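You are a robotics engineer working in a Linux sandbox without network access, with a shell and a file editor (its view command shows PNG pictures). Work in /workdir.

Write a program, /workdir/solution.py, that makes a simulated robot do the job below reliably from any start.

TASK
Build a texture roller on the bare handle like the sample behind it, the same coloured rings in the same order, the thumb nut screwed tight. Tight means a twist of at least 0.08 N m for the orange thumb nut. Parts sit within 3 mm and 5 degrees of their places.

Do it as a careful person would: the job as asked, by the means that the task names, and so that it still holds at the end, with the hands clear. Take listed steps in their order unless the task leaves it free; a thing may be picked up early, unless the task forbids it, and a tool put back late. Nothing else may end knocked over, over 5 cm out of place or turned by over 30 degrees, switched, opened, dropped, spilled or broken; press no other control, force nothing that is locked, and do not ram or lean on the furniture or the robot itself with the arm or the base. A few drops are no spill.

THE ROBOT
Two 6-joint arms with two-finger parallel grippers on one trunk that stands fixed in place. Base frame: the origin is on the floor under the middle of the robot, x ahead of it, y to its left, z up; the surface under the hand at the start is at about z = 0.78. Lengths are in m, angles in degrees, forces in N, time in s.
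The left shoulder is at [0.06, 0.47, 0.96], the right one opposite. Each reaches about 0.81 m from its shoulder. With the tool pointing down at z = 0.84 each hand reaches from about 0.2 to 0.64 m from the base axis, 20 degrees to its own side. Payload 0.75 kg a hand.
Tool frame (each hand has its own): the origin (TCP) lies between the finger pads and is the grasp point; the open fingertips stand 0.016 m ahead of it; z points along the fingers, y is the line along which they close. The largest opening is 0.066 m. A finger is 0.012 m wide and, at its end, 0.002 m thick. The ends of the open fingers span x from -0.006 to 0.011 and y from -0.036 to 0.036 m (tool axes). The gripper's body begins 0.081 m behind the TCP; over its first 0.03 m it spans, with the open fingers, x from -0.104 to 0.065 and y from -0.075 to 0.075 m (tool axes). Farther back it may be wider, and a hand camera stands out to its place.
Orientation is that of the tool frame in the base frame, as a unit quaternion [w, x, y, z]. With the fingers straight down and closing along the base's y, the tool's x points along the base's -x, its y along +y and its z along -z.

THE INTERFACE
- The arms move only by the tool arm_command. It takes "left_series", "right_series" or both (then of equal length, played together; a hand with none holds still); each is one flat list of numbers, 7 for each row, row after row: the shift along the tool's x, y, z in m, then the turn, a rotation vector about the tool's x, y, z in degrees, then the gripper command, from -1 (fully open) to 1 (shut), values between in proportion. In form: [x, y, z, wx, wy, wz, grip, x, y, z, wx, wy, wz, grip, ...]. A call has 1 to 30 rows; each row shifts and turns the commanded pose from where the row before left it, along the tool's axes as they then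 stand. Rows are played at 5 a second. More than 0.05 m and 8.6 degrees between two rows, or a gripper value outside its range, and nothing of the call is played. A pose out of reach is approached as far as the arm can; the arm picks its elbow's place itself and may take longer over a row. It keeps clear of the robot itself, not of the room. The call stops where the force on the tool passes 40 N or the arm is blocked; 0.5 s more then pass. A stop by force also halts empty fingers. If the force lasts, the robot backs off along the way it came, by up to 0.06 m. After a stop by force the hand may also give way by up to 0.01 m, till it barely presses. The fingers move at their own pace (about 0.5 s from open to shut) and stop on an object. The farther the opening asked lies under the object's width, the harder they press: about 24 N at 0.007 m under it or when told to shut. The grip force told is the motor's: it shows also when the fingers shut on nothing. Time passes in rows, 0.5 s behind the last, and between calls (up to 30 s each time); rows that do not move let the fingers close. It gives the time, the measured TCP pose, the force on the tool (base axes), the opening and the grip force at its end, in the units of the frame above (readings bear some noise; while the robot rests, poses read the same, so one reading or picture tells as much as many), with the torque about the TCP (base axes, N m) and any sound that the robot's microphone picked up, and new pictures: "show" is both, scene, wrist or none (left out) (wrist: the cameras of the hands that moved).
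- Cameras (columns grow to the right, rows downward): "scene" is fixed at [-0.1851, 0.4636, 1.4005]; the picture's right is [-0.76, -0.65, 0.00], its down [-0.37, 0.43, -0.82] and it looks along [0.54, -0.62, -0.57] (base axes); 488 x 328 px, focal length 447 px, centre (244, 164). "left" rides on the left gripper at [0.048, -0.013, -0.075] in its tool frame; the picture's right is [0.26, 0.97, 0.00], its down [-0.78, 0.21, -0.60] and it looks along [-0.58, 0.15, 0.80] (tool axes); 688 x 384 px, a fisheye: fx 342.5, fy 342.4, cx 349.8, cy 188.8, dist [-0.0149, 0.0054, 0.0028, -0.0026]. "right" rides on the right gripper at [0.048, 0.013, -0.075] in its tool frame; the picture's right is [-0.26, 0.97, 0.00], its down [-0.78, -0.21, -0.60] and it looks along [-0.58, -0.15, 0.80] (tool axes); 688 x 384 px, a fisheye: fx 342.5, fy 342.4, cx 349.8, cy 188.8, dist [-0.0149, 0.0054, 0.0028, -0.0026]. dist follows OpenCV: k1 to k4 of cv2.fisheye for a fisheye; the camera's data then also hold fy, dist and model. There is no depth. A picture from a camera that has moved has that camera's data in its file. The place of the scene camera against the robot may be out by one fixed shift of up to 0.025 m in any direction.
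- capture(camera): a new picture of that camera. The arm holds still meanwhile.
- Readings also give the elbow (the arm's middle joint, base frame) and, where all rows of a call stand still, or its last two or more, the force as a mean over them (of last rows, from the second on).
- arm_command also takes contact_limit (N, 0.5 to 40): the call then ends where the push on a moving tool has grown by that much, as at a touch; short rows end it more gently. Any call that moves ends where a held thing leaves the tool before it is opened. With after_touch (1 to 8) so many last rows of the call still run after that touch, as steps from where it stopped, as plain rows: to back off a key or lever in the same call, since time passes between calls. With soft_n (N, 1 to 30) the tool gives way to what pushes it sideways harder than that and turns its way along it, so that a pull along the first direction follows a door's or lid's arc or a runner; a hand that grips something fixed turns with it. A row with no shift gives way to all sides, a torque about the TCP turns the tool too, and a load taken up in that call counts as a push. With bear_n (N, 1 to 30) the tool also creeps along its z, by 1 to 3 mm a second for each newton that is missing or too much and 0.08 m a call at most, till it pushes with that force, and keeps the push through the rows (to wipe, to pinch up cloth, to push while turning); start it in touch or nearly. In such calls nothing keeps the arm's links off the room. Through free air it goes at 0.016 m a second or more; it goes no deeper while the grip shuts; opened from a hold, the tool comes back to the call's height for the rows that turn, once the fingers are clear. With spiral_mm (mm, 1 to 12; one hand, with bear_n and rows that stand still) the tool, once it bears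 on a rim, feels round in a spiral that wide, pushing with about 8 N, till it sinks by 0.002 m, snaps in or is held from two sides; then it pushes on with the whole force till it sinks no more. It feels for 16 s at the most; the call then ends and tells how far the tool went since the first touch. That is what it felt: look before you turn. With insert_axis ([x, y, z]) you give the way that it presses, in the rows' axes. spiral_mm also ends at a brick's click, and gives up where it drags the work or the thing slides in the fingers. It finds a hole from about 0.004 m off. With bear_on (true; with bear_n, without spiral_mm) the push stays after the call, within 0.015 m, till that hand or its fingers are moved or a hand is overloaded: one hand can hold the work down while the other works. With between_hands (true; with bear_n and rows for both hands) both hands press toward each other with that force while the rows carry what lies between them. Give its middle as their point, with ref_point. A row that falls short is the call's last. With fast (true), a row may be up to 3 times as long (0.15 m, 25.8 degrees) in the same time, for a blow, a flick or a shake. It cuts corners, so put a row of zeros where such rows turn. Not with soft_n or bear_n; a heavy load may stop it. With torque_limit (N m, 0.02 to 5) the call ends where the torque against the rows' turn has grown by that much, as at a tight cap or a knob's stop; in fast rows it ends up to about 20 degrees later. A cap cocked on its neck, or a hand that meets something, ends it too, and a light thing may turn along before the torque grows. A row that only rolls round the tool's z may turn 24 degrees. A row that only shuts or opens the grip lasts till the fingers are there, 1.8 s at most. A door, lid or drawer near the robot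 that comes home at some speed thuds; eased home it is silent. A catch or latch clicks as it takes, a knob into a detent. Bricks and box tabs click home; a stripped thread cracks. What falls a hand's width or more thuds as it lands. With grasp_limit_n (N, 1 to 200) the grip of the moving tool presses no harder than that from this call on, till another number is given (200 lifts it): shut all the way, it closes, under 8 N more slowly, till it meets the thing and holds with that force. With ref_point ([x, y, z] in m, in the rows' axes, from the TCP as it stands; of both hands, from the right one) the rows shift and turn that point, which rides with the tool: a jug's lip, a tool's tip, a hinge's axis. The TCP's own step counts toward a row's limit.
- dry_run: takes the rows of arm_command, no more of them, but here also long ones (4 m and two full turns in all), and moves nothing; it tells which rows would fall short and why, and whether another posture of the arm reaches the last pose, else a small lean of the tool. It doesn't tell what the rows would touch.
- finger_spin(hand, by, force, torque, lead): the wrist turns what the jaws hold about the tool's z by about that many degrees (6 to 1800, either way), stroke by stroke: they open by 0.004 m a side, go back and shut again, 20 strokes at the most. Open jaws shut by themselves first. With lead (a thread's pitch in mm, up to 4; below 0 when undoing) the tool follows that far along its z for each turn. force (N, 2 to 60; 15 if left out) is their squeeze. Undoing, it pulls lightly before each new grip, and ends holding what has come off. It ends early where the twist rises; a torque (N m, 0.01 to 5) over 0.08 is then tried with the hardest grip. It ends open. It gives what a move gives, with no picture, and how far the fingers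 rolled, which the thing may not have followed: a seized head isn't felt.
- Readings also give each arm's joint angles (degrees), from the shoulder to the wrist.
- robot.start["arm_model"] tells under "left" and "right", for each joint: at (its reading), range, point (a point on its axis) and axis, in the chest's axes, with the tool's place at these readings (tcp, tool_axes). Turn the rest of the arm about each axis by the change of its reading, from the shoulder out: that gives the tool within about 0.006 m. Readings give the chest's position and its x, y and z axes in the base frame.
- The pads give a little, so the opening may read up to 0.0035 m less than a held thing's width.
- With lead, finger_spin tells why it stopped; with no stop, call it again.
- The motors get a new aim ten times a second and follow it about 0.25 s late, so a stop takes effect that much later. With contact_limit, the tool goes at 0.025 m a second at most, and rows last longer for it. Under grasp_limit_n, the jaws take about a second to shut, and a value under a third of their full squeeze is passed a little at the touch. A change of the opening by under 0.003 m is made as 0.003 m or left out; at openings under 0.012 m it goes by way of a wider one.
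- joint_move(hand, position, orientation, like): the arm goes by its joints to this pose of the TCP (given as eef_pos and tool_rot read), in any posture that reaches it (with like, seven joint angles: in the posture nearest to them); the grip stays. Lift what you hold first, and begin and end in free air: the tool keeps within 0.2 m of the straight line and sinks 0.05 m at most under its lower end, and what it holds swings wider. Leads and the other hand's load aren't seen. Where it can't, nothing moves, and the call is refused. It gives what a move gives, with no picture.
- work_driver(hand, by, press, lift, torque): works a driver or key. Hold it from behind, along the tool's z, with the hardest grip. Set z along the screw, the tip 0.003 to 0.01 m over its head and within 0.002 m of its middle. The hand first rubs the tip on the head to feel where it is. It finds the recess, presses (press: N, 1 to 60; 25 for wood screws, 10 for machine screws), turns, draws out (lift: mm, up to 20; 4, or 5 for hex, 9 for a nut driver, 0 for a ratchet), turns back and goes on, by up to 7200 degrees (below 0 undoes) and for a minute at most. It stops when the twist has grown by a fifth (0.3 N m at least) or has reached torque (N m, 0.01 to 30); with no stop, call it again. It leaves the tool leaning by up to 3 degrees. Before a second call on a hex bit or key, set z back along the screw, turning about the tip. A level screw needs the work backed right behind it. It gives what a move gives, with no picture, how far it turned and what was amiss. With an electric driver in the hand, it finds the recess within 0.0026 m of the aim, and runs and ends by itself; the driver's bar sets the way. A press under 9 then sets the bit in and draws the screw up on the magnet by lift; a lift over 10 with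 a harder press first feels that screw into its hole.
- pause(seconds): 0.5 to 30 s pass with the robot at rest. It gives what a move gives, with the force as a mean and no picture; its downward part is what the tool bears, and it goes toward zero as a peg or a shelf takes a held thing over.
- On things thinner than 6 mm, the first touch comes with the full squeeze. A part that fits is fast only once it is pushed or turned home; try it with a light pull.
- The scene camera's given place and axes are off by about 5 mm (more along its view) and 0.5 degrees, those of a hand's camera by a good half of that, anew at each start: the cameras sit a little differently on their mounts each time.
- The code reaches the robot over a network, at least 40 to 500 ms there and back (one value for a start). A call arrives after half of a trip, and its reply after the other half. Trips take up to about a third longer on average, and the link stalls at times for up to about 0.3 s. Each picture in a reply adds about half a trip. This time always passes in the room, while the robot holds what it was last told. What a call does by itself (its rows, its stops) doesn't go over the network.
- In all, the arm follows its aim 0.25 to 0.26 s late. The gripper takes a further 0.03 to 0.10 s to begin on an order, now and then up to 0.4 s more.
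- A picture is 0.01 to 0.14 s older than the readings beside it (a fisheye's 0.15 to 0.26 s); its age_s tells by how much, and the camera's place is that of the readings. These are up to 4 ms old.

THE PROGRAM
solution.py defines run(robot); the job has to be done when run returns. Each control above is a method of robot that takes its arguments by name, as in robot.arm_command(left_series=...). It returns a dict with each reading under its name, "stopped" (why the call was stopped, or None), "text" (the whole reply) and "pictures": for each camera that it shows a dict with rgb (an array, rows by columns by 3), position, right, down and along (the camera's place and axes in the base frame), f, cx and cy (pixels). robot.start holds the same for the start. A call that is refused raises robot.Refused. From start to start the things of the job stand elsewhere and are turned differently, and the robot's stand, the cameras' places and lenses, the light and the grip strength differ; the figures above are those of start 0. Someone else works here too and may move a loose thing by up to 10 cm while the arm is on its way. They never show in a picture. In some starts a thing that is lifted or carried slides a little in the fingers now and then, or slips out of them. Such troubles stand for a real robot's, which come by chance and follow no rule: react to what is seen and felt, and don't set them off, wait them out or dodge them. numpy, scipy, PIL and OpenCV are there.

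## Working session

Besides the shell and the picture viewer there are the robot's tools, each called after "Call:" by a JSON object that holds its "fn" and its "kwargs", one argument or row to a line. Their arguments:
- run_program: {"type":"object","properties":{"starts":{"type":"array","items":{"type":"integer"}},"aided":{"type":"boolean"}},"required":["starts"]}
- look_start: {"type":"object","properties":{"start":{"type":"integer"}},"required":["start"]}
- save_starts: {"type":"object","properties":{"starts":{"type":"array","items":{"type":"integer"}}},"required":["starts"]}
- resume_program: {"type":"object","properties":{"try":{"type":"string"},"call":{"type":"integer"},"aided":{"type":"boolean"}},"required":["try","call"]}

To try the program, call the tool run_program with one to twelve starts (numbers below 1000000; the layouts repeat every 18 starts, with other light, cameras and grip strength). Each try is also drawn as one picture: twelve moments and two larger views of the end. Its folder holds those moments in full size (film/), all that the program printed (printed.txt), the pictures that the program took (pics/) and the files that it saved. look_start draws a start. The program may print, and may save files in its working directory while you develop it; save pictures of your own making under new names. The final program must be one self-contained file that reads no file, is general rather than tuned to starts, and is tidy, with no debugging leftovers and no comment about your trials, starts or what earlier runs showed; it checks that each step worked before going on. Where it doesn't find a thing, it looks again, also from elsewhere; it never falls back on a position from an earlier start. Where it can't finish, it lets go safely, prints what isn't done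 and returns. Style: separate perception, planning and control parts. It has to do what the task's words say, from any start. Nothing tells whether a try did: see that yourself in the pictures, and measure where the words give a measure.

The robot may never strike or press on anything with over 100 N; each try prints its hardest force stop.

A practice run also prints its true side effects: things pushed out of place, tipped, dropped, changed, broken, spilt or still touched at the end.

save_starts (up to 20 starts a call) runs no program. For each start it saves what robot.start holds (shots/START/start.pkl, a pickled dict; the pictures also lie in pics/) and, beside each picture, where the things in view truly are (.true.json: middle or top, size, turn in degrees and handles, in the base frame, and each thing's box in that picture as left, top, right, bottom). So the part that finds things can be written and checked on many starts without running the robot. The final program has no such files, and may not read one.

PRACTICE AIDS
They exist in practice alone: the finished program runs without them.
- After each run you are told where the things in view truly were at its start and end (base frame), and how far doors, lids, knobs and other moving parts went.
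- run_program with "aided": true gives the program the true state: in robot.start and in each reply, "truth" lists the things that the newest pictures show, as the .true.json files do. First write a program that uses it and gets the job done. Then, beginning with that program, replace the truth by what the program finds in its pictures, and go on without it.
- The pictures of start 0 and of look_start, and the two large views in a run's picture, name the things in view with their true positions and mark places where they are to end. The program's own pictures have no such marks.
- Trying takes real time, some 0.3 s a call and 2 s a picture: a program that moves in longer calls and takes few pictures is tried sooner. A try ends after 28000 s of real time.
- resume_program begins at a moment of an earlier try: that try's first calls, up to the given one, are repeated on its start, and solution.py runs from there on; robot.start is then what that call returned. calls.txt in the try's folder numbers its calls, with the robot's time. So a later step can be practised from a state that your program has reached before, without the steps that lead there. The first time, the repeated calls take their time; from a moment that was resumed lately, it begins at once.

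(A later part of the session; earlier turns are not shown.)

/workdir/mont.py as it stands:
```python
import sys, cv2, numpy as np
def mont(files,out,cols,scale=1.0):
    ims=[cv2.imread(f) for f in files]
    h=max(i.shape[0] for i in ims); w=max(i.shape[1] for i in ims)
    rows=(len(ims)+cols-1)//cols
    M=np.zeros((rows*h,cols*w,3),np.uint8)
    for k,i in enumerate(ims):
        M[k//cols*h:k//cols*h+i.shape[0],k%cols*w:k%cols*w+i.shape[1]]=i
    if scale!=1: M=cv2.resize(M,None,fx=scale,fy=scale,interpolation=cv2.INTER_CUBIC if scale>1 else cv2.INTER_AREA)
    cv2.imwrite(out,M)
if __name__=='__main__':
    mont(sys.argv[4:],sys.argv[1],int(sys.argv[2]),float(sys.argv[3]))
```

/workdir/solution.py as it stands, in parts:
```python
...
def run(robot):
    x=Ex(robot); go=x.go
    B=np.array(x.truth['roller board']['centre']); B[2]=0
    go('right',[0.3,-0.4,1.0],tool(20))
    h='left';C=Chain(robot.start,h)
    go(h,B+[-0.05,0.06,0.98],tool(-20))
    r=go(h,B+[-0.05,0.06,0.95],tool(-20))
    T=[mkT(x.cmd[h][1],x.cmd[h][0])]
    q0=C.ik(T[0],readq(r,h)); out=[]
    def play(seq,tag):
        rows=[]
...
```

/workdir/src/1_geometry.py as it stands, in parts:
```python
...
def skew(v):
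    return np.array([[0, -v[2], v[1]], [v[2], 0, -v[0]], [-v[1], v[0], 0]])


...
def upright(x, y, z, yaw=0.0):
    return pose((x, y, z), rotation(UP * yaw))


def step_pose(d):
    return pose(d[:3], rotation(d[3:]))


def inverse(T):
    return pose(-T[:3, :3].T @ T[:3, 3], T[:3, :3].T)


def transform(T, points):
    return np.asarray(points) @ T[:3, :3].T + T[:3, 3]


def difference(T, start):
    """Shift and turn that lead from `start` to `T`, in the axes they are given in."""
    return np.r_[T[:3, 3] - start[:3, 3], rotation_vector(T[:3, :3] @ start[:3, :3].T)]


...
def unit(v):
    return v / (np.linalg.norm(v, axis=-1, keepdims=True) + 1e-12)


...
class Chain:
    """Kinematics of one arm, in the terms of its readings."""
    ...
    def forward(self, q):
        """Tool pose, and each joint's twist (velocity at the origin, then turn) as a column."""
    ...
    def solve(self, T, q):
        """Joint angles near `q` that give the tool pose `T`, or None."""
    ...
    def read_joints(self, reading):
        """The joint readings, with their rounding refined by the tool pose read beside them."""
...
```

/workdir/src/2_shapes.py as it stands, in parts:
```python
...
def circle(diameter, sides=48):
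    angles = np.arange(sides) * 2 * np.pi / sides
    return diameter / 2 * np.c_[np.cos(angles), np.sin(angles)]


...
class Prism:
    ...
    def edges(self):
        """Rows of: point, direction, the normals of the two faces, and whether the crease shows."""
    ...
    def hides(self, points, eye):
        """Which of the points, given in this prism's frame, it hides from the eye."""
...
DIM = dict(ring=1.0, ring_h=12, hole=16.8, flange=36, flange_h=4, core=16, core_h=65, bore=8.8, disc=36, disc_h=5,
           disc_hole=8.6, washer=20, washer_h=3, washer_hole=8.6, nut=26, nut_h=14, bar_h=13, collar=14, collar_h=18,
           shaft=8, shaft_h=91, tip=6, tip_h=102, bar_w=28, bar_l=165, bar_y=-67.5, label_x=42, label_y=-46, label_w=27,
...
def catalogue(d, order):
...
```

```bash
cd /workdir && cat > src/3_perception.py <<'E'


# ----------------------------------------------------------------------------
# Perception: pictures
# ----------------------------------------------------------------------------

class Picture:
    """One picture of a hand's fisheye camera."""

    def __init__(self, data):
        self.rgb = np.asarray(data['rgb'], np.float32)
        self.focal = np.array([data['f'], data['fy']])
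        self.centre = np.array([data['cx'], data['cy']])
        self.bend = np.r_[np.asarray(data['dist'])[::-1], 1.0]
        self.soft = cv2.GaussianBlur(self.rgb, (0, 0), 0.6)
        rows, columns = self.rgb.shape[:2]
        u, v = np.meshgrid(np.arange(columns), np.arange(rows))
        self.clear = np.hypot(u - self.centre[0], v - self.centre[1]) < 0.98 * self.focal[0]
        self.clear[:3] = self.clear[-3:] = self.clear[:, :3] = self.clear[:, -3:] = False
        self._fields = {}

    def project(self, points):
        radius = np.hypot(points[..., 0], points[..., 1]) + 1e-12
        angle = np.minimum(np.arctan2(radius, points[..., 2]), 1.5)
        scale = angle * np.polyval(self.bend, angle ** 2) / radius
        return points[..., :2] * scale[..., None] * self.focal + self.centre

    def rays(self, pixels):
        flat = (np.asarray(pixels, float) - self.centre) / self.focal
        angle = radius = np.linalg.norm(flat, axis=-1) + 1e-12
        for _ in range(5):
            angle = radius / np.polyval(self.bend, angle ** 2)
        return np.concatenate([flat * (np.sin(angle) / radius)[..., None], np.cos(angle)[..., None]], -1)

    def shows(self, pixels):
        cells = np.clip(np.round(pixels).astype(int), 0, np.array(self.clear.shape[::-1]) - 1)
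        return self.clear[cells[..., 1], cells[..., 0]]

    @staticmethod
    def sample(image, pixels):
        grid = pixels.astype(np.float32)
        return cv2.remap(image, grid[..., 0], grid[..., 1], cv2.INTER_LINEAR, borderMode=cv2.BORDER_REPLICATE)

    def edge_field(self, blur):
        """Direction of the local edge as (cos, sin) of its doubled angle, shorter where it is faint."""
        if blur not in self._fields:
            level = np.log(cv2.GaussianBlur(self.rgb, (0, 0), blur) + 25)
            gx, gy = (cv2.Sobel(level, cv2.CV_32F, *order, scale=1 / 8) for order in ((1, 0), (0, 1)))
            xx, yy, xy = (gx * gx).sum(2), (gy * gy).sum(2), (gx * gy).sum(2)
            total = xx + yy + (0.05 / (0.5 + blur)) ** 2
            self._fields[blur] = np.dstack([(xx - yy) / total, 2 * xy / total])
        return self._fields[blur]

    def match(self, pixels, normals, weights, reach, blur):
        """How well edge points agree with the picture, for every shift up to `reach` pixels."""
        stride = 1 if blur < 1.5 else 2
        shifts = np.arange(-(reach // stride), reach // stride + 1) * stride
        margin = reach + 1
        field = cv2.copyMakeBorder(self.edge_field(blur) * self.clear[..., None], *[margin] * 4, cv2.BORDER_CONSTANT)
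        doubled = np.c_[normals[:, 0] ** 2 - normals[:, 1] ** 2, 2 * normals[:, 0] * normals[:, 1]]
        doubled = (doubled * (weights / weights.sum())[:, None]).astype(np.float32)
        scores = np.zeros((len(shifts), len(shifts)), np.float32)
        for (u, v), direction in zip(np.round(pixels).astype(int) + margin + shifts[0], doubled):
            scores += field[v:v + shifts[-1] * 2 + 1:stride, u:u + shifts[-1] * 2 + 1:stride] @ direction
        return scores, np.dstack(np.meshgrid(shifts, shifts)).astype(float)

    def nearest_edges(self, pixels, normals, reach):
        """Distance along each normal to the edge that suits best, and how distinct that edge is (0 to 1)."""
        runs = np.arange(-reach - 1, reach + 1.01, 0.5)
        line = pixels[:, None] + runs[:, None] * normals[:, None]
        sideways = 0.7 * normals[:, None, ::-1] * [-1, 1]
        profile = sum(self.sample(self.soft, line + k * sideways) for k in (-1, 0, 1)) / 3
        slope = np.linalg.norm(profile[:, 2:] - profile[:, :-2], axis=2)
        contrast = slope / (profile[:, 1:-1].mean(2) + 25)
        distinct = (contrast ** 2 / (contrast ** 2 + 0.08 ** 2))[:, 1:-1]
        peak = (slope[:, 1:-1] >= slope[:, :-2]) & (slope[:, 1:-1] > slope[:, 2:])
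        merit = peak * distinct * np.exp(-0.5 * (runs[2:-2] / (0.8 * reach)) ** 2)
        best, each = merit.argmax(1), np.arange(len(pixels))
        before, top, after = (slope[each, best + k] for k in range(3))
        fine = 0.25 * (before - after) / np.minimum(before - 2 * top + after, -1e-6)
        found = peak[each, best]
        return (runs[best + 2] + fine) * found, distinct[each, best] * found


# ----------------------------------------------------------------------------
# Perception: the frames of the scene and their joint estimate
# ----------------------------------------------------------------------------

def spread(sideways, vertical, tilt, yaw):
    """Standard deviations of a pose, from mm and degrees."""
    return np.array([sideways * MM] * 2 + [vertical * MM] + [tilt * DEG] * 2 + [yaw * DEG])


class Frame:
    """A pose under a parent frame; six numbers of the scene's state correct it."""

    def __init__(self, scene, name, shape=None):
        self.scene, self.name, self.shape = scene, name, shape
        self.slot = scene.allocate(6)
        self.parent = self.local = None

    @property
    def known(self):
        return self.local is not None

    def put(self, parent, local, deviation):
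        self.parent, self.local = parent, local
        self.scene.reset(self.slot, deviation)

    def attach(self, parent, deviation):
        self.put(parent, inverse(parent.pose) @ self.pose, deviation)

    def loosen(self, deviation):
        self.scene.cov[self.slot, self.slot] += np.diag(deviation ** 2)

    @property
    def relative(self):
        return self.local @ step_pose(self.scene.state[self.slot])

    @property
    def pose(self):
        return self.relative if self.parent is None else self.parent.pose @ self.relative

    def jacobian(self):
        """The frame's twist in the world for a change of each number of the state."""
        J = np.zeros((6, len(self.scene.state))) if self.parent is None else self.parent.jacobian()
        T = self.pose
        J[:3, self.slot] = np.c_[T[:3, :3], skew(T[:3, 3]) @ T[:3, :3]]
        J[3:, self.slot] = np.c_[np.zeros((3, 3)), T[:3, :3]]
        return J


class ToolFrame:
    """Where a hand truly is: its joint readings, plus an offset and some play in each joint."""

    OFFSET = np.array([2.5, 2.5, 2.5, 4, 4, 4]) * DEG
    PLAY = np.array([0.15, 0.12, 0.12, 0.25, 0.2, 0.25]) * DEG
    DRIFT = 0.1 * DEG

    def __init__(self, scene, chain, reading):
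        self.scene, self.chain = scene, chain
        self.parent = Frame(scene, 'stand')
        self.parent.put(None, np.eye(4), spread(3, 8, 0.4, 0.1))
        self.offset, self.play = scene.allocate(6), scene.allocate(6)
        scene.reset(self.offset, self.OFFSET)
        scene.reset(self.play, self.PLAY)
        self.joints = chain.read_joints(reading)
        self._solved = None, None

    def follow(self, reading):
        """Take over new readings; the farther a joint has turned, the less its former play tells."""
        joints = self.chain.read_joints(reading)
        turned = np.abs(joints - self.joints)
        self.joints = joints
        kept = np.exp(-(turned + 0.1 * turned.max()) / (1.0 * DEG))
        scene = self.scene
        scene.state[self.play] *= kept
        scene.cov[self.play] *= kept[:, None]
        scene.cov[:, self.play] *= kept
        scene.cov[self.play, self.play] += np.diag(self.PLAY ** 2 * (1 - kept ** 2))
        scene.cov[self.offset, self.offset] += np.eye(6) * self.DRIFT ** 2 * turned[:5].max()

    @property
    def error(self):
        return self.scene.state[self.offset] + self.scene.state[self.play]

    def _forward(self):
        q = self.joints + self.error
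        if not np.array_equal(q, self._solved[0]):
            self._solved = q, self.chain.forward(q)
        return self._solved[1]

    @property
    def pose(self):
        return self.parent.pose @ self._forward()[0]

    def jacobian(self):
        J = self.parent.jacobian()
        J[:, self.offset] = J[:, self.play] = self._forward()[1]
        return J


class Scene:
    """A Kalman filter over both arms' errors and the poses of all things."""

    def __init__(self):
        self.state, self.cov = np.zeros(0), np.zeros((0, 0))
        self.things = {}

    def allocate(self, count):
        start = len(self.state)
        self.state, self.cov = np.r_[self.state, np.zeros(count)], np.pad(self.cov, (0, count))
        self.reset(slice(start, start + count), np.ones(count))
        return slice(start, start + count)

    def reset(self, slot, deviation):
        self.state[slot] = self.cov[slot] = self.cov[:, slot] = 0
        self.cov[slot, slot] = np.diag(deviation ** 2)

    def add(self, name, shape):
        self.things[name] = Frame(self, name, shape)
        return self.things[name]

    def solids(self):
        return [thing for thing in self.things.values() if thing.known]


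# ----------------------------------------------------------------------------
# Perception: fitting the scene to a picture
# ----------------------------------------------------------------------------

class Outline:
    """The edge points of one thing that a camera should see."""

    def __init__(self, view, thing, spacing=2.5):
        self.view, self.thing = view, thing
        shape, T = thing.shape, inverse(view.camera.pose) @ thing.pose
        rays = inverse(T)[:3, 3] - shape.edges[:, :3]
        distances = np.linalg.norm(rays, axis=1)
        first, second = ((shape.edges[:, k:k + 3] * rays).sum(1) > 0 for k in (6, 9))
        drawn = (first != second) | (first & (shape.edges[:, 12] > 0))
        lengths = np.linalg.norm(np.cross(shape.edges[:, 3:6], rays), axis=1) * shape.steps / distances ** 2
        chosen = np.nonzero(drawn & (shape.ranks < lengths * view.picture.focal[0] / spacing))[0]
        chosen = chosen[view.sees(thing, shape.edges[chosen, :3])]
        self.points, self.directions = shape.edges[chosen, :3], shape.edges[chosen, 3:6]
        self.weights = shape.weights[chosen] * np.where(first == second, 0.6, 1.0)[chosen]

    def __len__(self):
        return len(self.points)

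    def project(self):
        """Pixels, edge normals, and each pixel's motion for a twist of the thing against the camera."""
        picture, camera, T = self.view.picture, self.view.camera.pose, self.thing.pose
        world = transform(T, self.points)
        seen = transform(inverse(camera), world)
        pixels = picture.project(seen)
        slopes = np.stack([(picture.project(seen + 1e-5 * axis) - pixels) / 1e-5 for axis in camera[:3, :3]], -1)
        tangents = unit(np.einsum('nij,nj->ni', slopes, self.directions @ T[:3, :3].T))
        motion = np.concatenate([slopes, np.cross(world[:, None], slopes)], -1)
        return pixels, tangents[:, ::-1] * [-1, 1], motion

    def coupling(self):
        return self.thing.jacobian() - self.view.camera.jacobian()

    def agreement(self):
        """The share of the outline that lies on an edge of the picture, from about 0 to 1."""
        pixels, normals, _ = self.project()
        field = self.view.picture.sample(self.view.picture.edge_field(0.8), pixels[None])[0]
        along = field[:, 0] * (normals[:, 0] ** 2 - normals[:, 1] ** 2) + field[:, 1] * 2 * normals.prod(1)
        return float(np.average(along, weights=self.weights))


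class View:
    """One picture together with the camera that took it."""

    FEWEST_POINTS = 14

    def __init__(self, scene, camera, picture):
        self.scene, self.camera, self.picture = scene, camera, picture

    def sees(self, thing, points):
        """Which points of a thing are in the picture and not hidden."""
        camera = self.camera.pose
        world = transform(thing.pose, points)
        seen = transform(inverse(camera), world)
        visible = (seen[:, 2] > 0.01) & self.picture.shows(self.picture.project(seen))
        for other in self.scene.solids():
            into = inverse(other.pose)
            eye = transform(into, camera[:3, 3])
            rays = unit(transform(into, world) - eye)
            near = np.linalg.norm(np.cross(rays, other.shape.middle - eye), axis=1) < other.shape.radius
            for prism in other.shape.prisms:
                tried = np.nonzero(visible & near)[0]
                if len(tried):
                    visible[tried] = ~prism.hides(transform(into, world[tried]), eye)
        return visible

    def outlines(self, things):
        found = (Outline(self, thing) for thing in things)
        return [outline for outline in found if len(outline) >= self.FEWEST_POINTS]

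    def align(self, things):
        """Coarse step: slide each outline over the picture as a whole, the surest thing first."""
        scene = self.scene
        cov = scene.cov.copy()
        waiting = self.outlines(things)
        while waiting:
            options = []
            for outline in waiting:
                pixels, normals, motion = outline.project()
                H = motion.mean(0) @ outline.coupling()
                options.append((outline, pixels, normals, H, H @ cov @ H.T + 2.0 * np.eye(2)))
            outline, pixels, normals, H, S = max(options, key=lambda o: min(o[0].weights.sum(), 120) / np.trace(o[4]) ** 0.25)
            waiting.remove(outline)
            inside = self.picture.shows(pixels)
            if inside.sum() < self.FEWEST_POINTS:
                continue
            pixels, normals, weights = pixels[inside], normals[inside], outline.weights[inside]
            reach = int(min(3 + 3.5 * np.sqrt(np.linalg.eigvalsh(S)[1]), 90))
            thin = 1 + len(pixels) // 200
            scores, shifts = self.picture.match(pixels[::thin], normals[::thin], weights[::thin], reach, 1.2 if reach < 25 else 2.0)
            merit = scores - 0.01 * np.einsum('...i,ij,...j', shifts, np.linalg.inv(S), shifts)
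            best = np.unravel_index(merit.argmax(), merit.shape)
            if merit[best] < 0.22 + 1.0 / np.sqrt(weights.sum()):
                continue
            rivals = shifts[merit > merit[best] - 0.05] - shifts[best]
            noise = rivals.T @ rivals / len(rivals) * 2 + 1.0 * np.eye(2)
            gain = cov @ H.T @ np.linalg.inv(H @ cov @ H.T + noise)
            scene.state += gain @ shifts[best]
            cov -= gain @ H @ cov

    def refine(self, outlines, prior, reaches):
        """Fine step: draw each edge point to the nearest edge. Returns the covariance that results."""
        scene = self.scene
        information = np.linalg.inv(scene.cov)
        for reach in reaches:
            A, b = information.copy(), information @ (prior - scene.state)
            for outline in outlines:
                pixels, normals, motion = outline.project()
                misses, distinct = self.picture.nearest_edges(pixels, normals, reach)
                weights = outline.weights * distinct / (1 + (misses / (0.25 * reach)) ** 2)
                weights /= 0.8 ** 2 * (1 + weights.sum() / 300)
                rows = np.einsum('ni,nij->nj', normals, motion)
                coupling = outline.coupling()
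                A += coupling.T @ (rows.T * weights) @ rows @ coupling
                b += coupling.T @ (rows.T @ (weights * misses))
            scene.state += np.linalg.solve(A, b)
        cov = np.linalg.inv(A)
        return (cov + cov.T) / 2
E
cat > dev.py <<'E'
import glob,pickle,time
for f in sorted(glob.glob('/workdir/src/[1-3]_*.py')): exec(compile(open(f).read(),f,'exec'))
np.set_printoptions(linewidth=200,suppress=True,precision=2)
def overlay(view,outlines,scale=2,gamma=.7):
    im=cv2.resize(((view.picture.rgb[...,::-1]/255)**gamma*255).astype(np.uint8),None,fx=scale,fy=scale,interpolation=cv2.INTER_CUBIC)
    for o in outlines:
        if len(o)==0: continue
        px=o.project()[0]
        for u,v in (px+.5)*scale-.5: cv2.circle(im,(int(u*8),int(v*8)),8,(255,255,0),-1,cv2.LINE_AA,3)
        cv2.putText(im,'%s %.2f'%(o.thing.name,o.agreement()),tuple(int(x) for x in px.mean(0)*scale),0,.5,(255,0,255),1,cv2.LINE_AA)
    return im
def mount(h):
    s=1 if h=='left' else -1
    r=np.array([0.256*s,0.967,0]);a=unit(np.array([-0.577,0.153*s,0.802]));r=unit(r-a*(a@r))
    return pose([0.0481,-0.0128*s,-0.0748],np.array([r,np.cross(a,r),a]).T)
ORDER=['blue','yellow','red','green','black']
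def truth_scene(st,d=DIM,truth=None):
    sc=Scene();sh=catalogue(d,ORDER);tools={};cams={}
    for h in HANDS:
        tools[h]=ToolFrame(sc,Chain(st,h),st);cams[h]=Frame(sc,'cam');cams[h].put(tools[h],mount(h),spread(3,3,.4,.4))
    tr={t['name']:t for t in truth or st['truth']}
    c=tr['roller board']['centre']
    b=sc.add('board',sh['board']);b.put(None,upright(c[0],c[1],.789),spread(.01,.01,.001,.001))
    sc.add('label',sh['label']).put(b,np.eye(4),spread(.01,.01,.001,.001))
    sc.add('sample',sh['sample']).put(b,upright(.078,.04,0),spread(.5,.2,.2,1))
    sc.add('handle',sh['handle']).put(b,upright(-.05,.04,0),spread(.5,.2,.2,.3))
    for k,n in [(c,c+' texture ring') for c in RING_OUTLINES]+[('core','square core'),('disc','white end disc'),('washer','steel washer'),('nut','orange thumb nut')]:
        t=tr[n];sc.add(k,sh[k]).put(b,upright(t['centre'][0]-c[0],t['centre'][1]-c[1],t['foot_top_z'][0]-.789,np.radians(t['yaw']+90)),spread(.4,.2,.1,1))
    return sc,tools,cams
E
cat > t1.py <<'E'
from dev import *
L=pickle.load(open('runs/003_start0/log.pkl','rb'));log=L['log'];st=L['start']
poses,FM=pickle.load(open('poses1.pkl','rb'))
sc,tools,cams=truth_scene(st)
ims=[];out={}
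for i in [17,16,15,14,13,12,11,10,9,8,7,1,18,19,20,21,22,23,24,25,26,27]+[107,106,100,101,102,103,104,105,94,108,109,110,111,112,113,114,115,116]:
    d=log[i];h=d['hand'];tools[h].follow(d);t0=time.time()
    pic=Picture(d['pic']);pic.clear&=FM[h]==0
    v=View(sc,cams[h],pic);prior=sc.state.copy();T0=cams[h].pose
    th=sc.solids()
    v.align(th)
    if i in(17,107): v.align(th)
    o=v.outlines(th);v.refine(o,prior,(4,3,3))
    o=v.outlines(th);sc.cov=v.refine(o,prior,(2,2,1.5))
    e=difference(cams[h].pose,T0);out[i]=cams[h].pose
    print(i,'%.2f'%(time.time()-t0),e[:3]*1000,e[3:]/DEG,' '.join('%s:%d:%.2f'%(x.thing.name[:4],len(x),x.agreement()) for x in o))
    cv2.imwrite('v/o%03d.png'%i,overlay(v,o))
for h in HANDS: print(sc.state[tools[h].offset]/DEG,sc.state[cams[h].slot]*np.r_[[1000]*3,[1/DEG]*3],sc.state[tools[h].parent.slot]*np.r_[[1000]*3,[1/DEG]*3])
for n,t in sc.things.items(): print(n,sc.state[t.slot]*np.r_[[1000]*3,[1/DEG]*3])
pickle.dump((out,{n:t.pose for n,t in sc.things.items()}),open('poses2.pkl','wb'))
E
python3 t1.py
```

```text
17 0.36 [-2.15 -6.55 -2.76] [ 6.09 -4.16  1.76] boar:328:0.59 samp:263:0.59 hand:257:0.56 gree:140:0.52 yell:146:0.52 purp:132:0.71 red:151:0.53 blac:124:0.70 blue:117:0.85 core:77:0.77
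16 0.21 [ 0.55  1.15 -0.15] [ 0.13 -0.19 -0.15] boar:419:0.61 labe:56:0.95 samp:547:0.55 hand:14:0.47 gree:200:0.60 yell:187:0.62 purp:188:0.75 red:178:0.65 blue:154:0.87
15 0.23 [ 2.09 -1.71  0.42] [ 0.15 -0.28  0.04] boar:367:0.62 labe:67:0.89 samp:568:0.54 hand:229:0.69 gree:30:0.34 yell:172:0.65 purp:218:0.76 red:227:0.62 blac:201:0.78 blue:166:0.93
14 0.23 [-0.35  0.35 -0.2 ] [0.01 0.05 0.01] boar:369:0.62 labe:64:0.90 samp:467:0.57 hand:23:0.36 gree:295:0.59 yell:237:0.62 purp:234:0.80 blac:210:0.83 blue:183:0.91 disc:20:0.78
13 0.16 [ 0.17 -1.43 -0.55] [-0.07 -0.11 -0.1 ] boar:127:0.59 yell:63:0.63 purp:267:0.83 red:301:0.70 blac:187:0.71 blue:226:0.88
12 0.17 [-0.37 -0.46  0.04] [-0.05 -0.02 -0.05] boar:72:0.57 samp:29:0.54 yell:290:0.68 purp:370:0.83 red:112:0.67 blac:101:0.81 blue:201:0.90
11 0.16 [-0.23 -1.33  0.42] [-0.06 -0.1  -0.03] boar:147:0.45 samp:172:0.77 yell:397:0.73 blac:227:0.78 blue:87:0.92
10 0.13 [ 0.42  0.16 -0.1 ] [-0.06 -0.01 -0.06] boar:45:0.56 yell:272:0.77 blac:372:0.77
9 0.15 [-0.08  0.35  0.13] [ 0.03 -0.05  0.02] boar:76:0.70 yell:25:0.57 purp:267:0.83 blac:268:0.68 blue:328:0.88
8 0.18 [ 0.05  0.35 -0.28] [0.14 0.07 0.14] boar:88:0.71 gree:315:0.72 yell:119:0.68 purp:23:0.74 red:408:0.74 blac:178:0.73 blue:246:0.81
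7 0.22 [-0.05  0.5   0.13] [0.1  0.02 0.02] boar:209:0.63 labe:18:0.91 samp:125:0.65 hand:74:0.61 gree:418:0.72 yell:196:0.65 purp:249:0.75 red:294:0.71 blac:163:0.72 blue:76:0.87
1 0.18 [-0.37 -0.34  0.16] [-0.    0.05 -0.01] boar:245:0.60 labe:81:0.94 hand:82:0.63 yell:194:0.57 purp:200:0.78 red:48:0.54 blac:153:0.78 blue:163:0.86
18 0.22 [-0.21  0.65 -0.16] [0.03 0.12 0.04] boar:544:0.62 labe:81:0.93 samp:579:0.55 hand:224:0.67 yell:186:0.62 purp:202:0.79 blac:153:0.69 blue:91:0.87 disc:30:0.87
19 0.19 [-0.1   0.12 -0.14] [-0.01 -0.13  0.03] boar:556:0.62 labe:79:0.94 samp:510:0.63 hand:361:0.57 core:166:0.68 disc:22:0.93 wash:46:0.57
20 0.21 [-0.16 -0.13 -0.13] [ 0.04 -0.03  0.02] boar:571:0.54 labe:105:0.93 samp:652:0.61 hand:317:0.62 yell:23:0.54 core:172:0.77 disc:62:0.86 wash:46:0.57 nut:25:0.79
21 0.21 [-0.09  0.07  0.25] [-0.    0.1  -0.04] boar:625:0.56 labe:105:0.93 samp:380:0.55 hand:277:0.63 yell:186:0.57 purp:153:0.78 blac:139:0.72 blue:14:0.88 core:19:0.82 disc:35:0.90
22 0.23 [-0.11 -0.35 -0.04] [-0.06  0.13  0.01] boar:413:0.54 labe:42:0.92 samp:663:0.57 hand:399:0.64 gree:157:0.60 yell:53:0.54 purp:172:0.77 red:190:0.56 blac:43:0.59 blue:134:0.85 wash:46:0.60
23 0.21 [-0.58 -0.51 -0.12] [-0.01 -0.01 -0.08] boar:459:0.58 labe:114:0.93 samp:343:0.64 hand:224:0.53 gree:244:0.57 yell:153:0.59 purp:138:0.77 red:132:0.65 blac:109:0.70 blue:20:0.80
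24 0.21 [ 0.14 -0.71 -0.25] [0.   0.11 0.04] boar:271:0.64 samp:478:0.60 hand:206:0.58 gree:184:0.53 yell:98:0.54 purp:157:0.74 red:161:0.58 blac:116:0.75 blue:116:0.87
25 0.23 [-0.48 -0.09  0.17] [-0.02  0.11 -0.05] boar:314:0.50 labe:73:0.90 samp:579:0.57 hand:183:0.53 gree:172:0.56 yell:149:0.55 purp:140:0.73 red:161:0.56 blue:118:0.87 disc:47:0.92
26 0.24 [-0.57  0.17 -0.05] [-0.01  0.11  0.17] boar:678:0.58 labe:104:0.91 samp:539:0.58 hand:314:0.65 gree:213:0.55 purp:108:0.78 red:153:0.57 blac:32:0.56 blue:117:0.85 core:205:0.65 disc:56:0.88
27 0.20 [-0.27 -0.49  0.08] [-0.02 -0.05 -0.02] boar:214:0.50 labe:67:0.94 samp:761:0.59 hand:14:0.85 yell:196:0.65 purp:101:0.77 blac:139:0.80 blue:116:0.84
107 0.32 [-0.39  4.36 -0.28] [-3.93 -2.83 -0.4 ] boar:583:0.49 labe:91:0.90 samp:380:0.59 hand:170:0.59 gree:58:0.35 blac:21:0.54 core:47:0.67 disc:76:0.86 wash:63:0.94 nut:44:0.82
106 0.20 [-0.44  0.19  0.47] [ 0.06  0.08 -0.05] boar:594:0.55 labe:107:0.91 samp:549:0.59 hand:270:0.71 gree:166:0.52 yell:21:0.42 red:38:0.51 disc:82:0.89 wash:51:0.77
100 0.20 [ 2.55 -1.14  0.71] [0.07 0.06 0.06] boar:292:0.66 samp:741:0.62 hand:284:0.64 gree:201:0.52 yell:160:0.59 purp:32:0.61 red:144:0.54
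101 0.22 [-0.1  -0.03  0.08] [0.04 0.01 0.03] boar:449:0.64 labe:75:0.86 samp:368:0.59 hand:242:0.64 gree:219:0.51 yell:131:0.53 purp:144:0.74 red:155:0.55 blac:113:0.69 blue:111:0.86
102 0.20 [-0.35 -0.03  0.29] [-0.04  0.   -0.  ] boar:559:0.58 labe:120:0.93 samp:615:0.60 hand:275:0.58 yell:148:0.57 purp:116:0.80 blac:106:0.67 blue:23:0.90
103 0.24 [0.06 0.19 0.14] [ 0.03  0.07 -0.1 ] boar:501:0.56 labe:79:0.94 samp:684:0.57 hand:393:0.65 gree:110:0.65 purp:73:0.80 red:38:0.57 blue:81:0.87 core:108:0.62 disc:70:0.88 wash:62:0.63 nut:19:0.80
104 0.19 [ 0.2  -0.42  0.13] [ 0.11  0.1  -0.03] boar:566:0.57 labe:109:0.93 samp:130:0.56 hand:322:0.62 yell:182:0.62 core:187:0.76 disc:41:0.90 nut:20:0.80
105 0.19 [-0.27 -0.05 -0.04] [ 0.04 -0.06  0.04] boar:510:0.57 labe:87:0.91 samp:664:0.65 hand:269:0.62 core:112:0.73 disc:64:0.83 wash:49:0.52 nut:38:0.78
94 0.17 [ 0.53  0.05 -0.44] [-0.07  0.01 -0.  ] boar:430:0.55 labe:26:0.87 hand:263:0.70 gree:23:0.07 yell:30:0.43 core:27:0.73 disc:96:0.86 wash:74:0.95 nut:54:0.82
108 0.17 [ 0.08 -0.17 -0.41] [-0.04 -0.04  0.09] boar:637:0.53 labe:104:0.90 samp:290:0.62 hand:106:0.52 core:284:0.58 wash:77:0.77 nut:54:0.82
109 0.22 [ 0.36 -0.33 -0.05] [0.   0.04 0.02] boar:445:0.57 labe:28:0.78 samp:194:0.52 hand:308:0.66 gree:159:0.42 yell:89:0.52 purp:69:0.53 red:69:0.61 core:267:0.65 disc:101:0.88 wash:94:0.89
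110 0.23 [-0.29 -1.03 -0.79] [ 0.11 -0.05  0.09] boar:404:0.55 labe:67:0.90 samp:453:0.56 hand:303:0.56 gree:42:0.43 yell:94:0.38 purp:59:0.52 red:14:0.50 blac:61:0.54 blue:64:0.78 core:273:0.66 disc:100:0.90 wash:93:0.62
111 0.21 [ 0.11 -0.16 -0.14] [-0.04 -0.11  0.01] boar:494:0.52 labe:76:0.87 samp:398:0.58 hand:40:0.58 yell:85:0.48 purp:40:0.53 blac:70:0.54 blue:15:0.84 core:182:0.82 disc:128:0.80 wash:98:0.75
112 0.21 [ 0.53  0.27 -0.2 ] [ 0.04 -0.1   0.05] boar:460:0.51 labe:77:0.80 samp:460:0.63 hand:45:0.36 yell:84:0.48 purp:53:0.56 blac:58:0.52 blue:18:0.78 core:142:0.80 disc:137:0.86 wash:126:0.58
113 0.12 [ 0.18 -1.02  0.74] [-0.26 -0.04  0.01] boar:61:0.53 samp:114:0.57 disc:191:0.86
114 0.12 [ 0.52 -1.09 -0.3 ] [ 0.01  0.03 -0.27] boar:67:0.60 samp:115:0.62 disc:193:0.86 wash:19:0.70
115 0.13 [-0.52  0.97 -0.25] [0.03 0.04 0.07] boar:388:0.52 labe:47:0.88 samp:279:0.66 disc:37:0.95
116 0.11 [-0.21  0.05  0.51] [-0.   -0.13  0.15] boar:300:0.54 labe:16:0.79 disc:123:0.82
[ 1.93  0.25 -0.23 -6.49  1.24  3.31] [ 1.83 -1.06 -2.72  0.26  0.03 -0.04] [ 1.23  0.16 -0.04  0.29  0.06 -0.01]
[ 1.2  -0.26 -0.25 -4.11  1.33  1.77] [ 0.47  0.73 -2.79 -0.02 -0.08 -0.06] [ 0.45 -1.17 -4.21 -0.32  0.17  0.  ]
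board [-0.  0.  0.  0.  0.  0.]
label [-0.01  0.   -0.    0.    0.   -0.  ]
sample [0.08 0.07 0.2  0.04 0.11 0.11]
handle [ 0.09 -0.07  0.08 -0.13 -0.14  0.22]
green [-0.08  0.26 -0.04 -0.01 -0.   -0.05]
yellow [ 0.21  0.29  0.02  0.   -0.04  0.04]
purple [ 0.09  0.26 -0.07 -0.02  0.06  0.12]
red [-0.17  0.31  0.1   0.03 -0.01  0.14]
black [ 0.07  0.39  0.1  -0.02 -0.07  0.02]
blue [-0.02  0.38  0.08  0.01 -0.02  0.03]
core [-0.31 -0.25  0.24  0.    0.05  0.17]
disc [ 0.28 -0.47 -0.01 -0.07  0.12 -0.11]
washer [ 0.   -0.48 -0.14 -0.01  0.03  0.15]
nut [-0.49  0.09  0.04  0.01 -0.01  0.01]
```

```bash
cd /workdir && python3 mont.py v/a.png 1 1.2 v/o020.png v/o112.png
```

```text
(no output)
```

View /workdir/v/a.png

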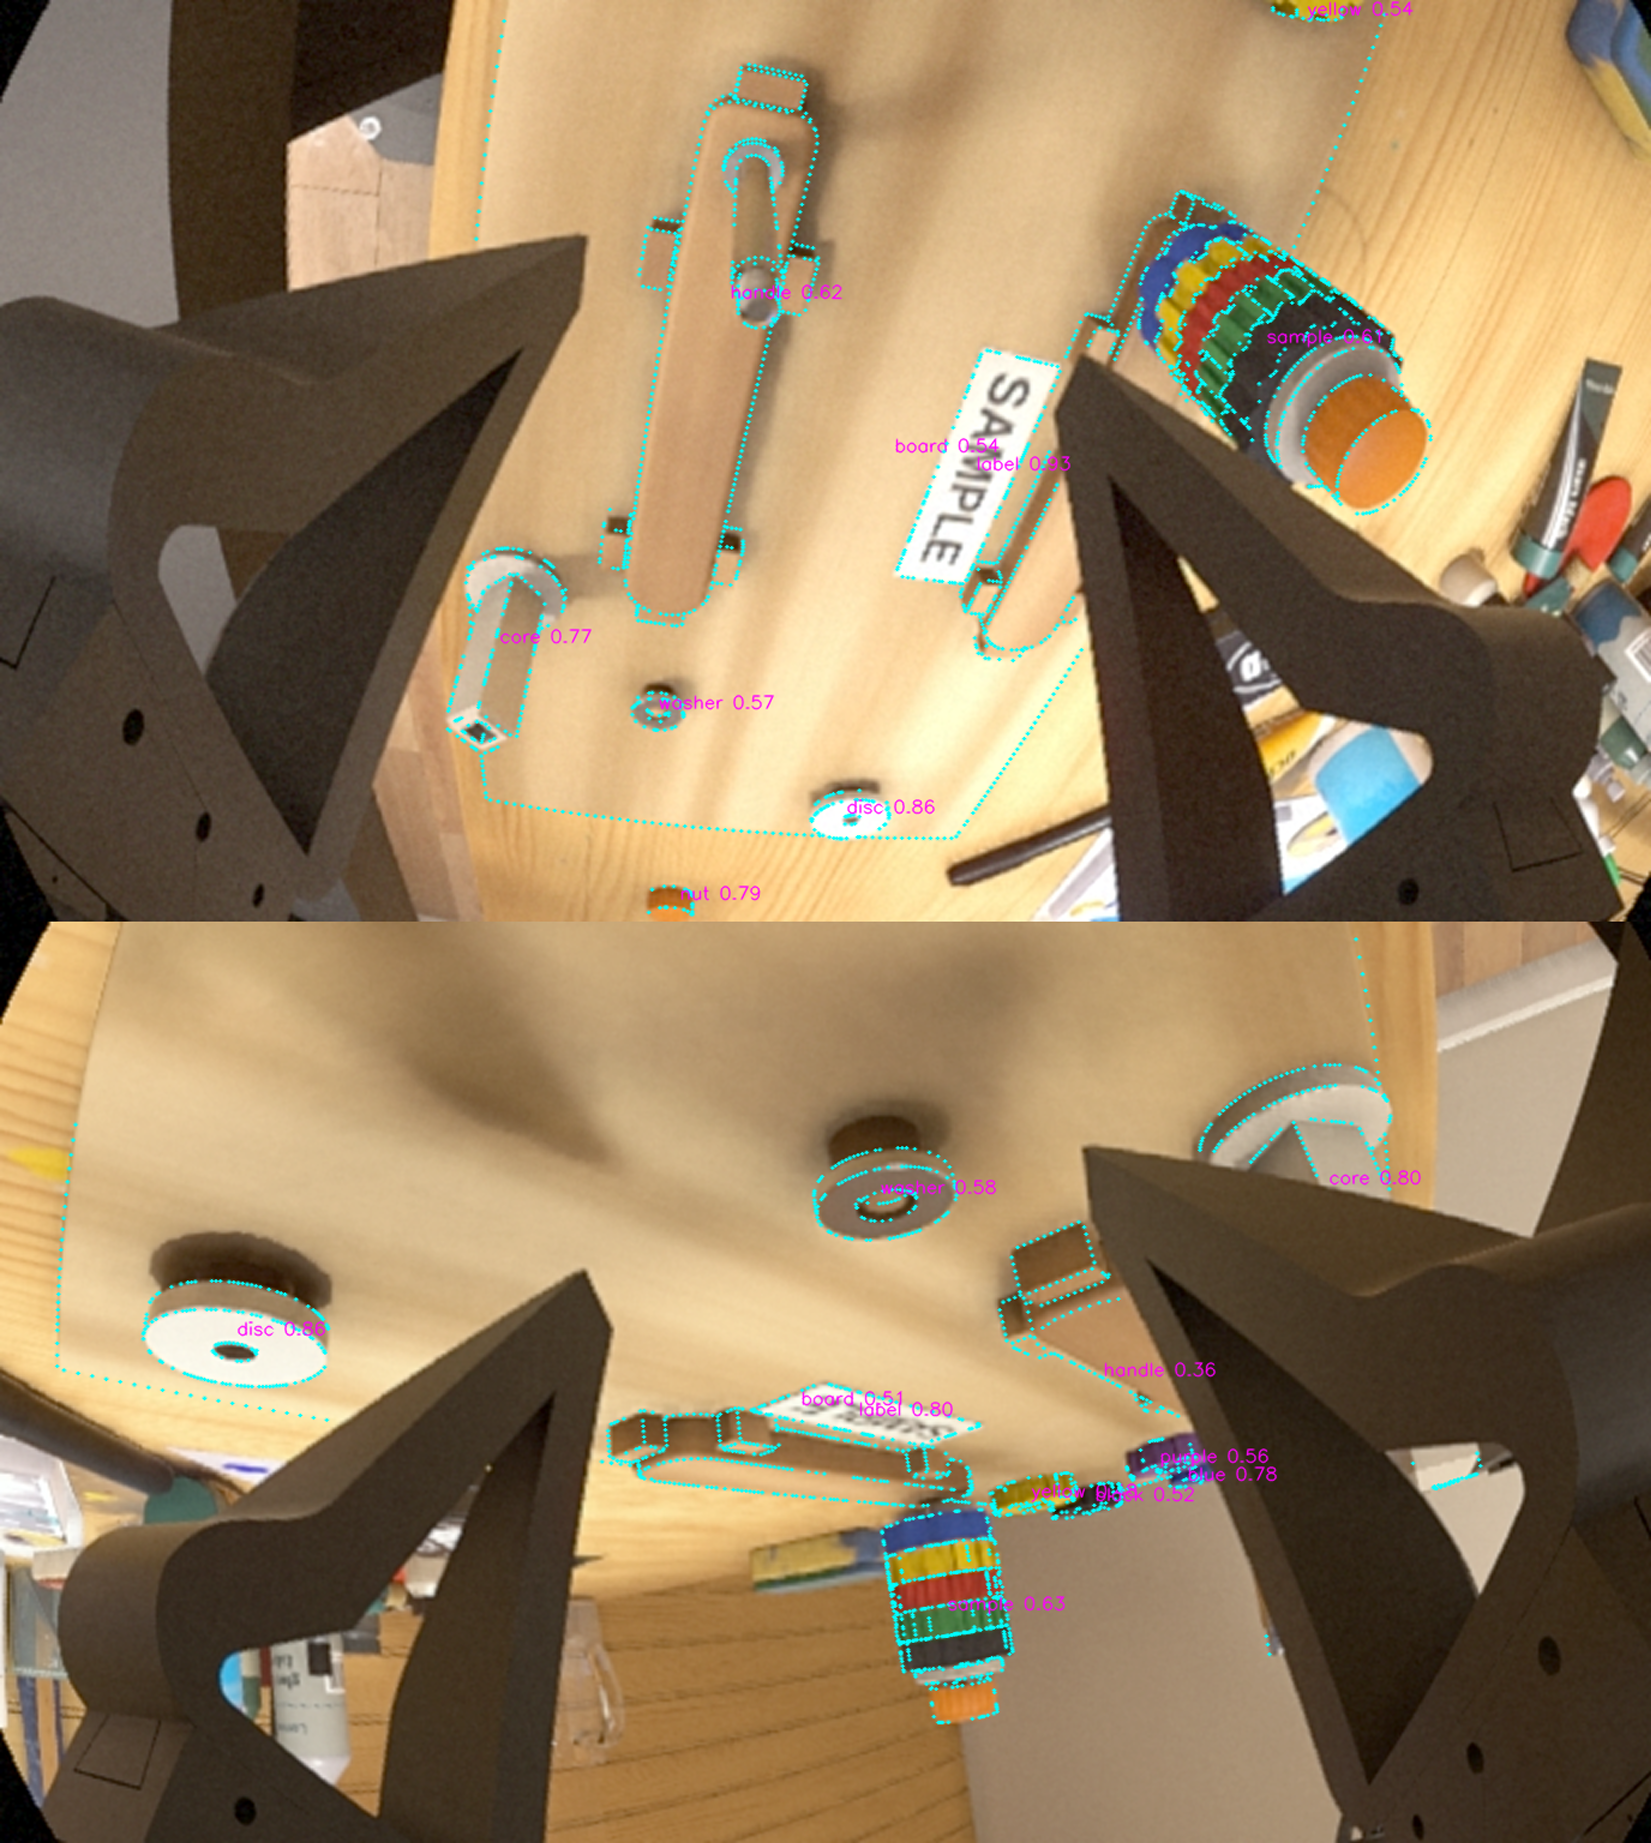

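```bash
cd /workdir && cat > t2.py <<'E'
from dev import *
L=pickle.load(open('runs/003_start0/log.pkl','rb'));log=L['log'];st=L['start']
poses,FM=pickle.load(open('poses1.pkl','rb'))
cp,tp=pickle.load(open('poses2.pkl','rb'))
sc,tools,cams=truth_scene(st)
for n,t in sc.things.items(): t.put(None,tp[n],np.ones(6))
views=[]
for i in cp:
    pic=Picture(log[i]['pic']);pic.clear&=FM[log[i]['hand']]==0
    c=Frame(sc,'c');c.put(None,cp[i],np.ones(6));views.append(View(sc,c,pic))
who=dict(ring='blue red green',ring_h='sample',hole='blue red green yellow purple black',flange='core',flange_h='core',core='core',core_h='core',bore='core',disc='disc',disc_h='disc',disc_hole='disc',washer='washer',washer_h='washer',washer_hole='washer',nut='nut sample',nut_h='nut sample',
 bar_h='handle board',collar='handle',collar_h='handle',shaft='handle',shaft_h='handle',tip='handle',tip_h='handle',bar_w='handle',bar_l='handle',bar_y='handle',label_x='label',label_y='label',label_w='label',label_l='label',label_z='label',s_ring='sample',s_disc='sample',s_nut='sample',cleat_x='board',cleat_y1='board',cleat_y2='board',cleat_e1='board',cleat_e2='board',cleat_h='board',board_w='board',board_l='board')
def score(d,names):
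    sh=catalogue(d,ORDER)
    for n in names: sc.things[n].shape=sh[n]
    s=w=0
    for v in views:
        for n in names:
            o=Outline(v,sc.things[n],spacing=.3)
            if len(o)<20: continue
            px,nr,_=o.project();m,di=v.picture.nearest_edges(px,nr,2)
            s+=(di*np.exp(-m**2/2/.6**2)).sum();w+=len(m)
    return s/w
d=dict(DIM)
for k,names in who.items():
    st_=.01 if k=='ring' else (.1 if k=='ring_h' else (1. if k in('bar_h','collar_h','shaft_h') else .3))
    xs=np.arange(-3,4)*st_
    if k=='label_z': xs=np.arange(0,3)*.3
    ys=[score({**d,k:d[k]+x},who[k].split()) for x in xs]
    b=int(np.argmax(ys));x=xs[b]
    if 0<b<len(xs)-1: x+=st_*.5*(ys[b-1]-ys[b+1])/(ys[b-1]-2*ys[b]+ys[b+1])
    print(k,d[k],'->',round(d[k]+x,3),np.round(np.array(ys)*100,1),flush=True);d[k]+=x
    score(d,who[k].split())
E
time python3 t2.py
```

```text
ring 1.0 -> 1.003 [47.5 56.8 66.5 72.9 71.5 63.5 53.7]
ring_h 12 -> 12.067 [46.3 49.2 53.7 58.1 58.8 55.4 50. ]
hole 16.8 -> 16.594 [68.1 70.1 71.2 70.9 69.1 66.6 64.1]
flange 36 -> 36.065 [50.5 53.8 56.5 57.9 57.3 55.  51.5]
flange_h 4 -> 4.17 [52.4 54.2 56.5 58.  58.  57.1 54.8]
core 16 -> 16.091 [46.6 50.1 54.8 58.2 57.4 52.6 46.9]
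core_h 65 -> 65.053 [56.9 57.5 57.9 58.6 58.3 56.9 56.1]
bore 8.8 -> 8.541 [57.8 58.4 59.1 58.7 57.5 56.1 55.2]
disc 36 -> 35.876 [59.6 65.3 68.7 69.  66.  61.5 56.3]
disc_h 5 -> 4.808 [55.5 64.4 70.3 69.3 61.1 52.  44.9]
disc_hole 8.6 -> 7.933 [72.1 72.2 71.9 70.9 69.3 67.4 65.6]
washer 20 -> 19.313 [62.4 63.2 60.4 56.1 50.5 45.  40.1]
washer_h 3 -> 3.103 [49.2 53.9 59.2 63.2 62.5 58.2 53.8]
washer_hole 8.6 -> 8.621 [56.7 59.6 62.2 63.2 62.4 60.1 57.2]
nut 26 -> 25.795 [58.8 59.  59.1 59.1 58.9 58.5 58. ]
nut_h 14 -> 13.282 [59.5 59.5 59.4 59.1 58.7 58.3 58. ]
bar_h 13 -> 13.235 [38.4 38.9 40.7 43.6 42.5 39.5 38. ]
collar 14 -> 13.95 [44.5 45.7 46.7 46.9 46.4 45.3 43.9]
collar_h 18 -> 18.166 [44.9 44.8 45.8 46.9 46.4 45.4 44.7]
shaft 8 -> 7.892 [40.1 43.8 46.6 47.  44.6 40.5 36.5]
shaft_h 91 -> 93.076 [46.  46.2 46.6 47.2 47.3 47.6 47.4]
tip 6 -> 5.829 [46.2 46.9 47.7 47.6 46.8 45.6 44.8]
tip_h 102 -> 101.1 [48.4 48.2 48.  47.8 47.6 47.5 47.5]
bar_w 28 -> 27.741 [47.3 48.2 48.7 48.4 47.4 45.9 44.3]
bar_l 165 -> 164.1 [49.  48.9 48.8 48.8 48.7 48.7 48.7]
bar_y -67.5 -> -67.855 [48.9 49.1 49.1 49.  48.6 48.4 48.2]
label_x 42 -> 41.838 [45.8 57.7 65.1 64.8 55.5 42.6 30.6]
label_y -46 -> -45.419 [59.  60.8 63.3 66.1 68.4 69.4 68.1]
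label_w 27 -> 26.361 [75.  76.2 74.2 69.4 62.2 54.1 44.6]
label_l 90 -> 90.538 [71.1 72.9 74.7 76.2 77.  77.1 76.7]
label_z 0.2 -> 0.2 [77.2 77.  69.9]
s_ring 23 -> 22.97 [46.3 52.3 57.6 59.4 56.7 51.3 45.5]
s_disc 84 -> 83.462 [59.8 60.2 60.  59.4 58.6 58.  57.7]
s_nut 92 -> 92.075 [59.1 59.6 60.  60.2 60.1 59.7 59. ]
cleat_x 18.5 -> 17.95 [43.5 44.2 43.9 42.4 40.6 38.6 36.8]
cleat_y1 -30 -> -30.12 [42.2 43.3 44.2 44.3 43.5 42.3 41.4]
cleat_y2 -128 -> -128.9 [45.1 44.8 44.6 44.4 44.3 44.2 44.1]
cleat_e1 19 -> 18.876 [43.9 44.5 45.1 45.1 44.6 44.1 43.5]
cleat_e2 -154.5 -> -154.413 [44.2 44.6 45.  45.2 45.1 44.9 44.6]
cleat_h 10 -> 9.543 [45.  46.1 46.1 45.2 43.7 42.2 40.9]
board_w 240 -> 239.76 [45.7 46.2 46.4 46.3 45.8 45.1 44.1]
board_l 540 -> 539.604 [46.3 46.5 46.5 46.4 46.2 45.9 45.7]
real	1m19.150s
user	1m18.663s
sys	0m0.437s
```

```bash
cd /workdir && cat > t3.py <<'E'
from dev import *
from scipy.optimize import least_squares
L=pickle.load(open('runs/003_start0/log.pkl','rb'));log=L['log'];st=L['start']
M0={'left':np.r_[1.83,-1.06,-2.72,.26,.03,-.04],'right':np.r_[.47,.73,-2.79,-.02,-.08,-.06]}
SC=np.r_[[MM]*3,[DEG]*3]
pics={i:Picture(log[i]['pic']) for i in (1,2,3,4,5,94,95,96,97,98)}
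# tip: xa za xb zb u ; inner: x at z=10, x at z=-20 ; outer: x,u at z=12 ; x,u at z=-12
p0=np.array([8.5,14.5,-2,14.5,0, -2.3,-8, 8.8,2.5, 11,11])
def lines(p):
    return [np.array([[p[0]-1.5,p[4],p[1]],[p[2]+1.5,p[4],p[3]]]),np.array([[p[5],p[4],10],[p[6],p[4],-20]]),np.array([[p[7],p[8],12],[p[9],p[10],-8]])]
def pts(x,i):
    h=log[i]['hand'];w=log[i][h+'_grip_width']*1000
    X=mount(h)@step_pose((x[11:17] if h=='left' else x[17:23])*SC);P=[];D=[]
    for s in(-1,1):
        for a,b in lines(x):
            t=np.linspace(0,1,12)[:,None];q=a+t*(b-a);P.append((q+[0,w/2,0])*[1,s,1]*MM);D.append(np.tile((b-a)*[1,s,1],(12,1)))
    P=np.vstack(P);D=unit(np.vstack(D));uv=pics[i].project(transform(inverse(X),P));t=unit(pics[i].project(transform(inverse(X),P+1e-4*D))-uv)
    return uv,t[:,::-1]*[-1,1]
x=np.r_[p0,M0['left'],M0['right']]
use=(1,2,3,94,95,96)
for R in (25,20,15,10,6,4,3,2,2):
    obs=[]
    for i in use:
        uv,n=pts(x,i);pic=pics[i]
        s=np.arange(-R,R+.01,.25);pr=pic.sample(pic.soft,uv[:,None]+s[:,None]*n[:,None]).sum(2)
        pr=np.minimum(pr,330) if R>4 else pr
        g=np.abs(pr[:,4:]-pr[:,:-4]);k=g.argmax(1);obs.append((n,(uv*n).sum(1)+s[2:-2][k],g.max(1)>40))
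    def res(x): return np.r_[np.concatenate([((pts(x,i)[0]*n).sum(1)-t)*w for i,(n,t,w) in zip(use,obs)]),(x[11:]-np.r_[M0['left'],M0['right']])/np.tile([.5,.5,.5,.1,.1,.1],2)*.5,(x[:11]-p0)/30]
    r=least_squares(res,x,loss='soft_l1',f_scale=R/6);x=r.x
    print(R,x,np.median(np.abs(r.fun)))
ims=[]
for i in (1,3,4,94,96,97):
    im=cv2.resize(log[i]['pic']['rgb'][...,::-1],None,fx=2,fy=2)
    for u,v in (pts(x,i)[0]+.5)*2-.5: cv2.circle(im,(int(u*8),int(v*8)),12,(255,255,0),-1,cv2.LINE_AA,3)
    ims.append(im[120:620,240:1140])
cv2.imwrite('v/a.png',np.vstack([np.hstack([ims[i],ims[i+3]]) for i in range(3)]))
E
python3 t3.py
```

```text
25 [-19.71  19.02 -29.78  18.89   0.93  -4.4   -9.09   9.6    2.85  14.18  10.6    4.36   0.18  -3.29   0.44  -1.25  -0.1   -1.09  -0.3   -0.77   0.22   0.58   0.66] 0.43701895054789475
20 [-44.07  12.3  -52.54  23.37   2.2   -6.09 -11.45  11.77   1.85  15.39  11.66  -2.82  -3.09  -1.82  -0.15   2.98   0.21   2.11  -2.29   0.77   0.29  -1.35   0.49] 0.6940801490586068
15 [-12.58 -41.45 -14.92 -63.91   2.36  -7.77 -11.67   9.28   3.93  14.2   10.31   2.46  -0.49  -2.92   0.28  -0.37  -0.21  -3.1    0.05  -1.04   0.35   1.89   0.98] 0.18709474216382205
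10 [-14.25 -69.05 -18.83 -89.62   4.14 -12.29 -15.87   7.81   5.51  13.37  10.35   2.97   0.73  -4.38   0.34  -1.21  -0.84  -2.26   0.68  -2.21   0.09   1.95   1.47] 0.6040398285142032
6 [-11.6  -80.77 -13.81 -72.56   2.6   -8.71 -12.21   8.72   4.47  13.88  10.24   3.09  -0.09  -3.47   0.23  -0.87  -0.39  -4.06   0.42  -1.55   0.28   2.63   1.28] 0.15611663230930617
4 [-10.05 -85.7  -12.14 -65.01   2.23  -8.04 -11.5    8.67   4.93  14.16   9.95   3.78  -0.31  -3.09   0.24  -1.24  -0.48  -5.04   0.47  -2.03   0.21   3.12   1.23] 0.11675422152261733
3 [ -9.25 -82.49 -11.95 -57.82   2.02  -7.58 -11.18   8.72   4.45  13.96  10.25   3.69  -0.2   -3.04   0.25  -1.17  -0.44  -5.01   0.39  -1.74   0.15   3.06   1.15] 0.14490384081608454
2 [-10.19 -78.07 -12.42 -51.1    2.04  -7.87 -11.42   8.39   4.98  13.86   9.96   4.01  -0.03  -2.95   0.25  -1.38  -0.46  -4.64   0.42  -1.61   0.1    2.87   1.13] 0.14091061444293018
2 [-10.36 -68.1  -11.83 -45.32   1.99  -7.7  -11.29   8.49   4.51  13.83  10.06   4.1   -0.02  -2.94   0.26  -1.43  -0.49  -4.36   0.4   -1.59   0.07   2.68   1.04] 0.12826577546638873
```

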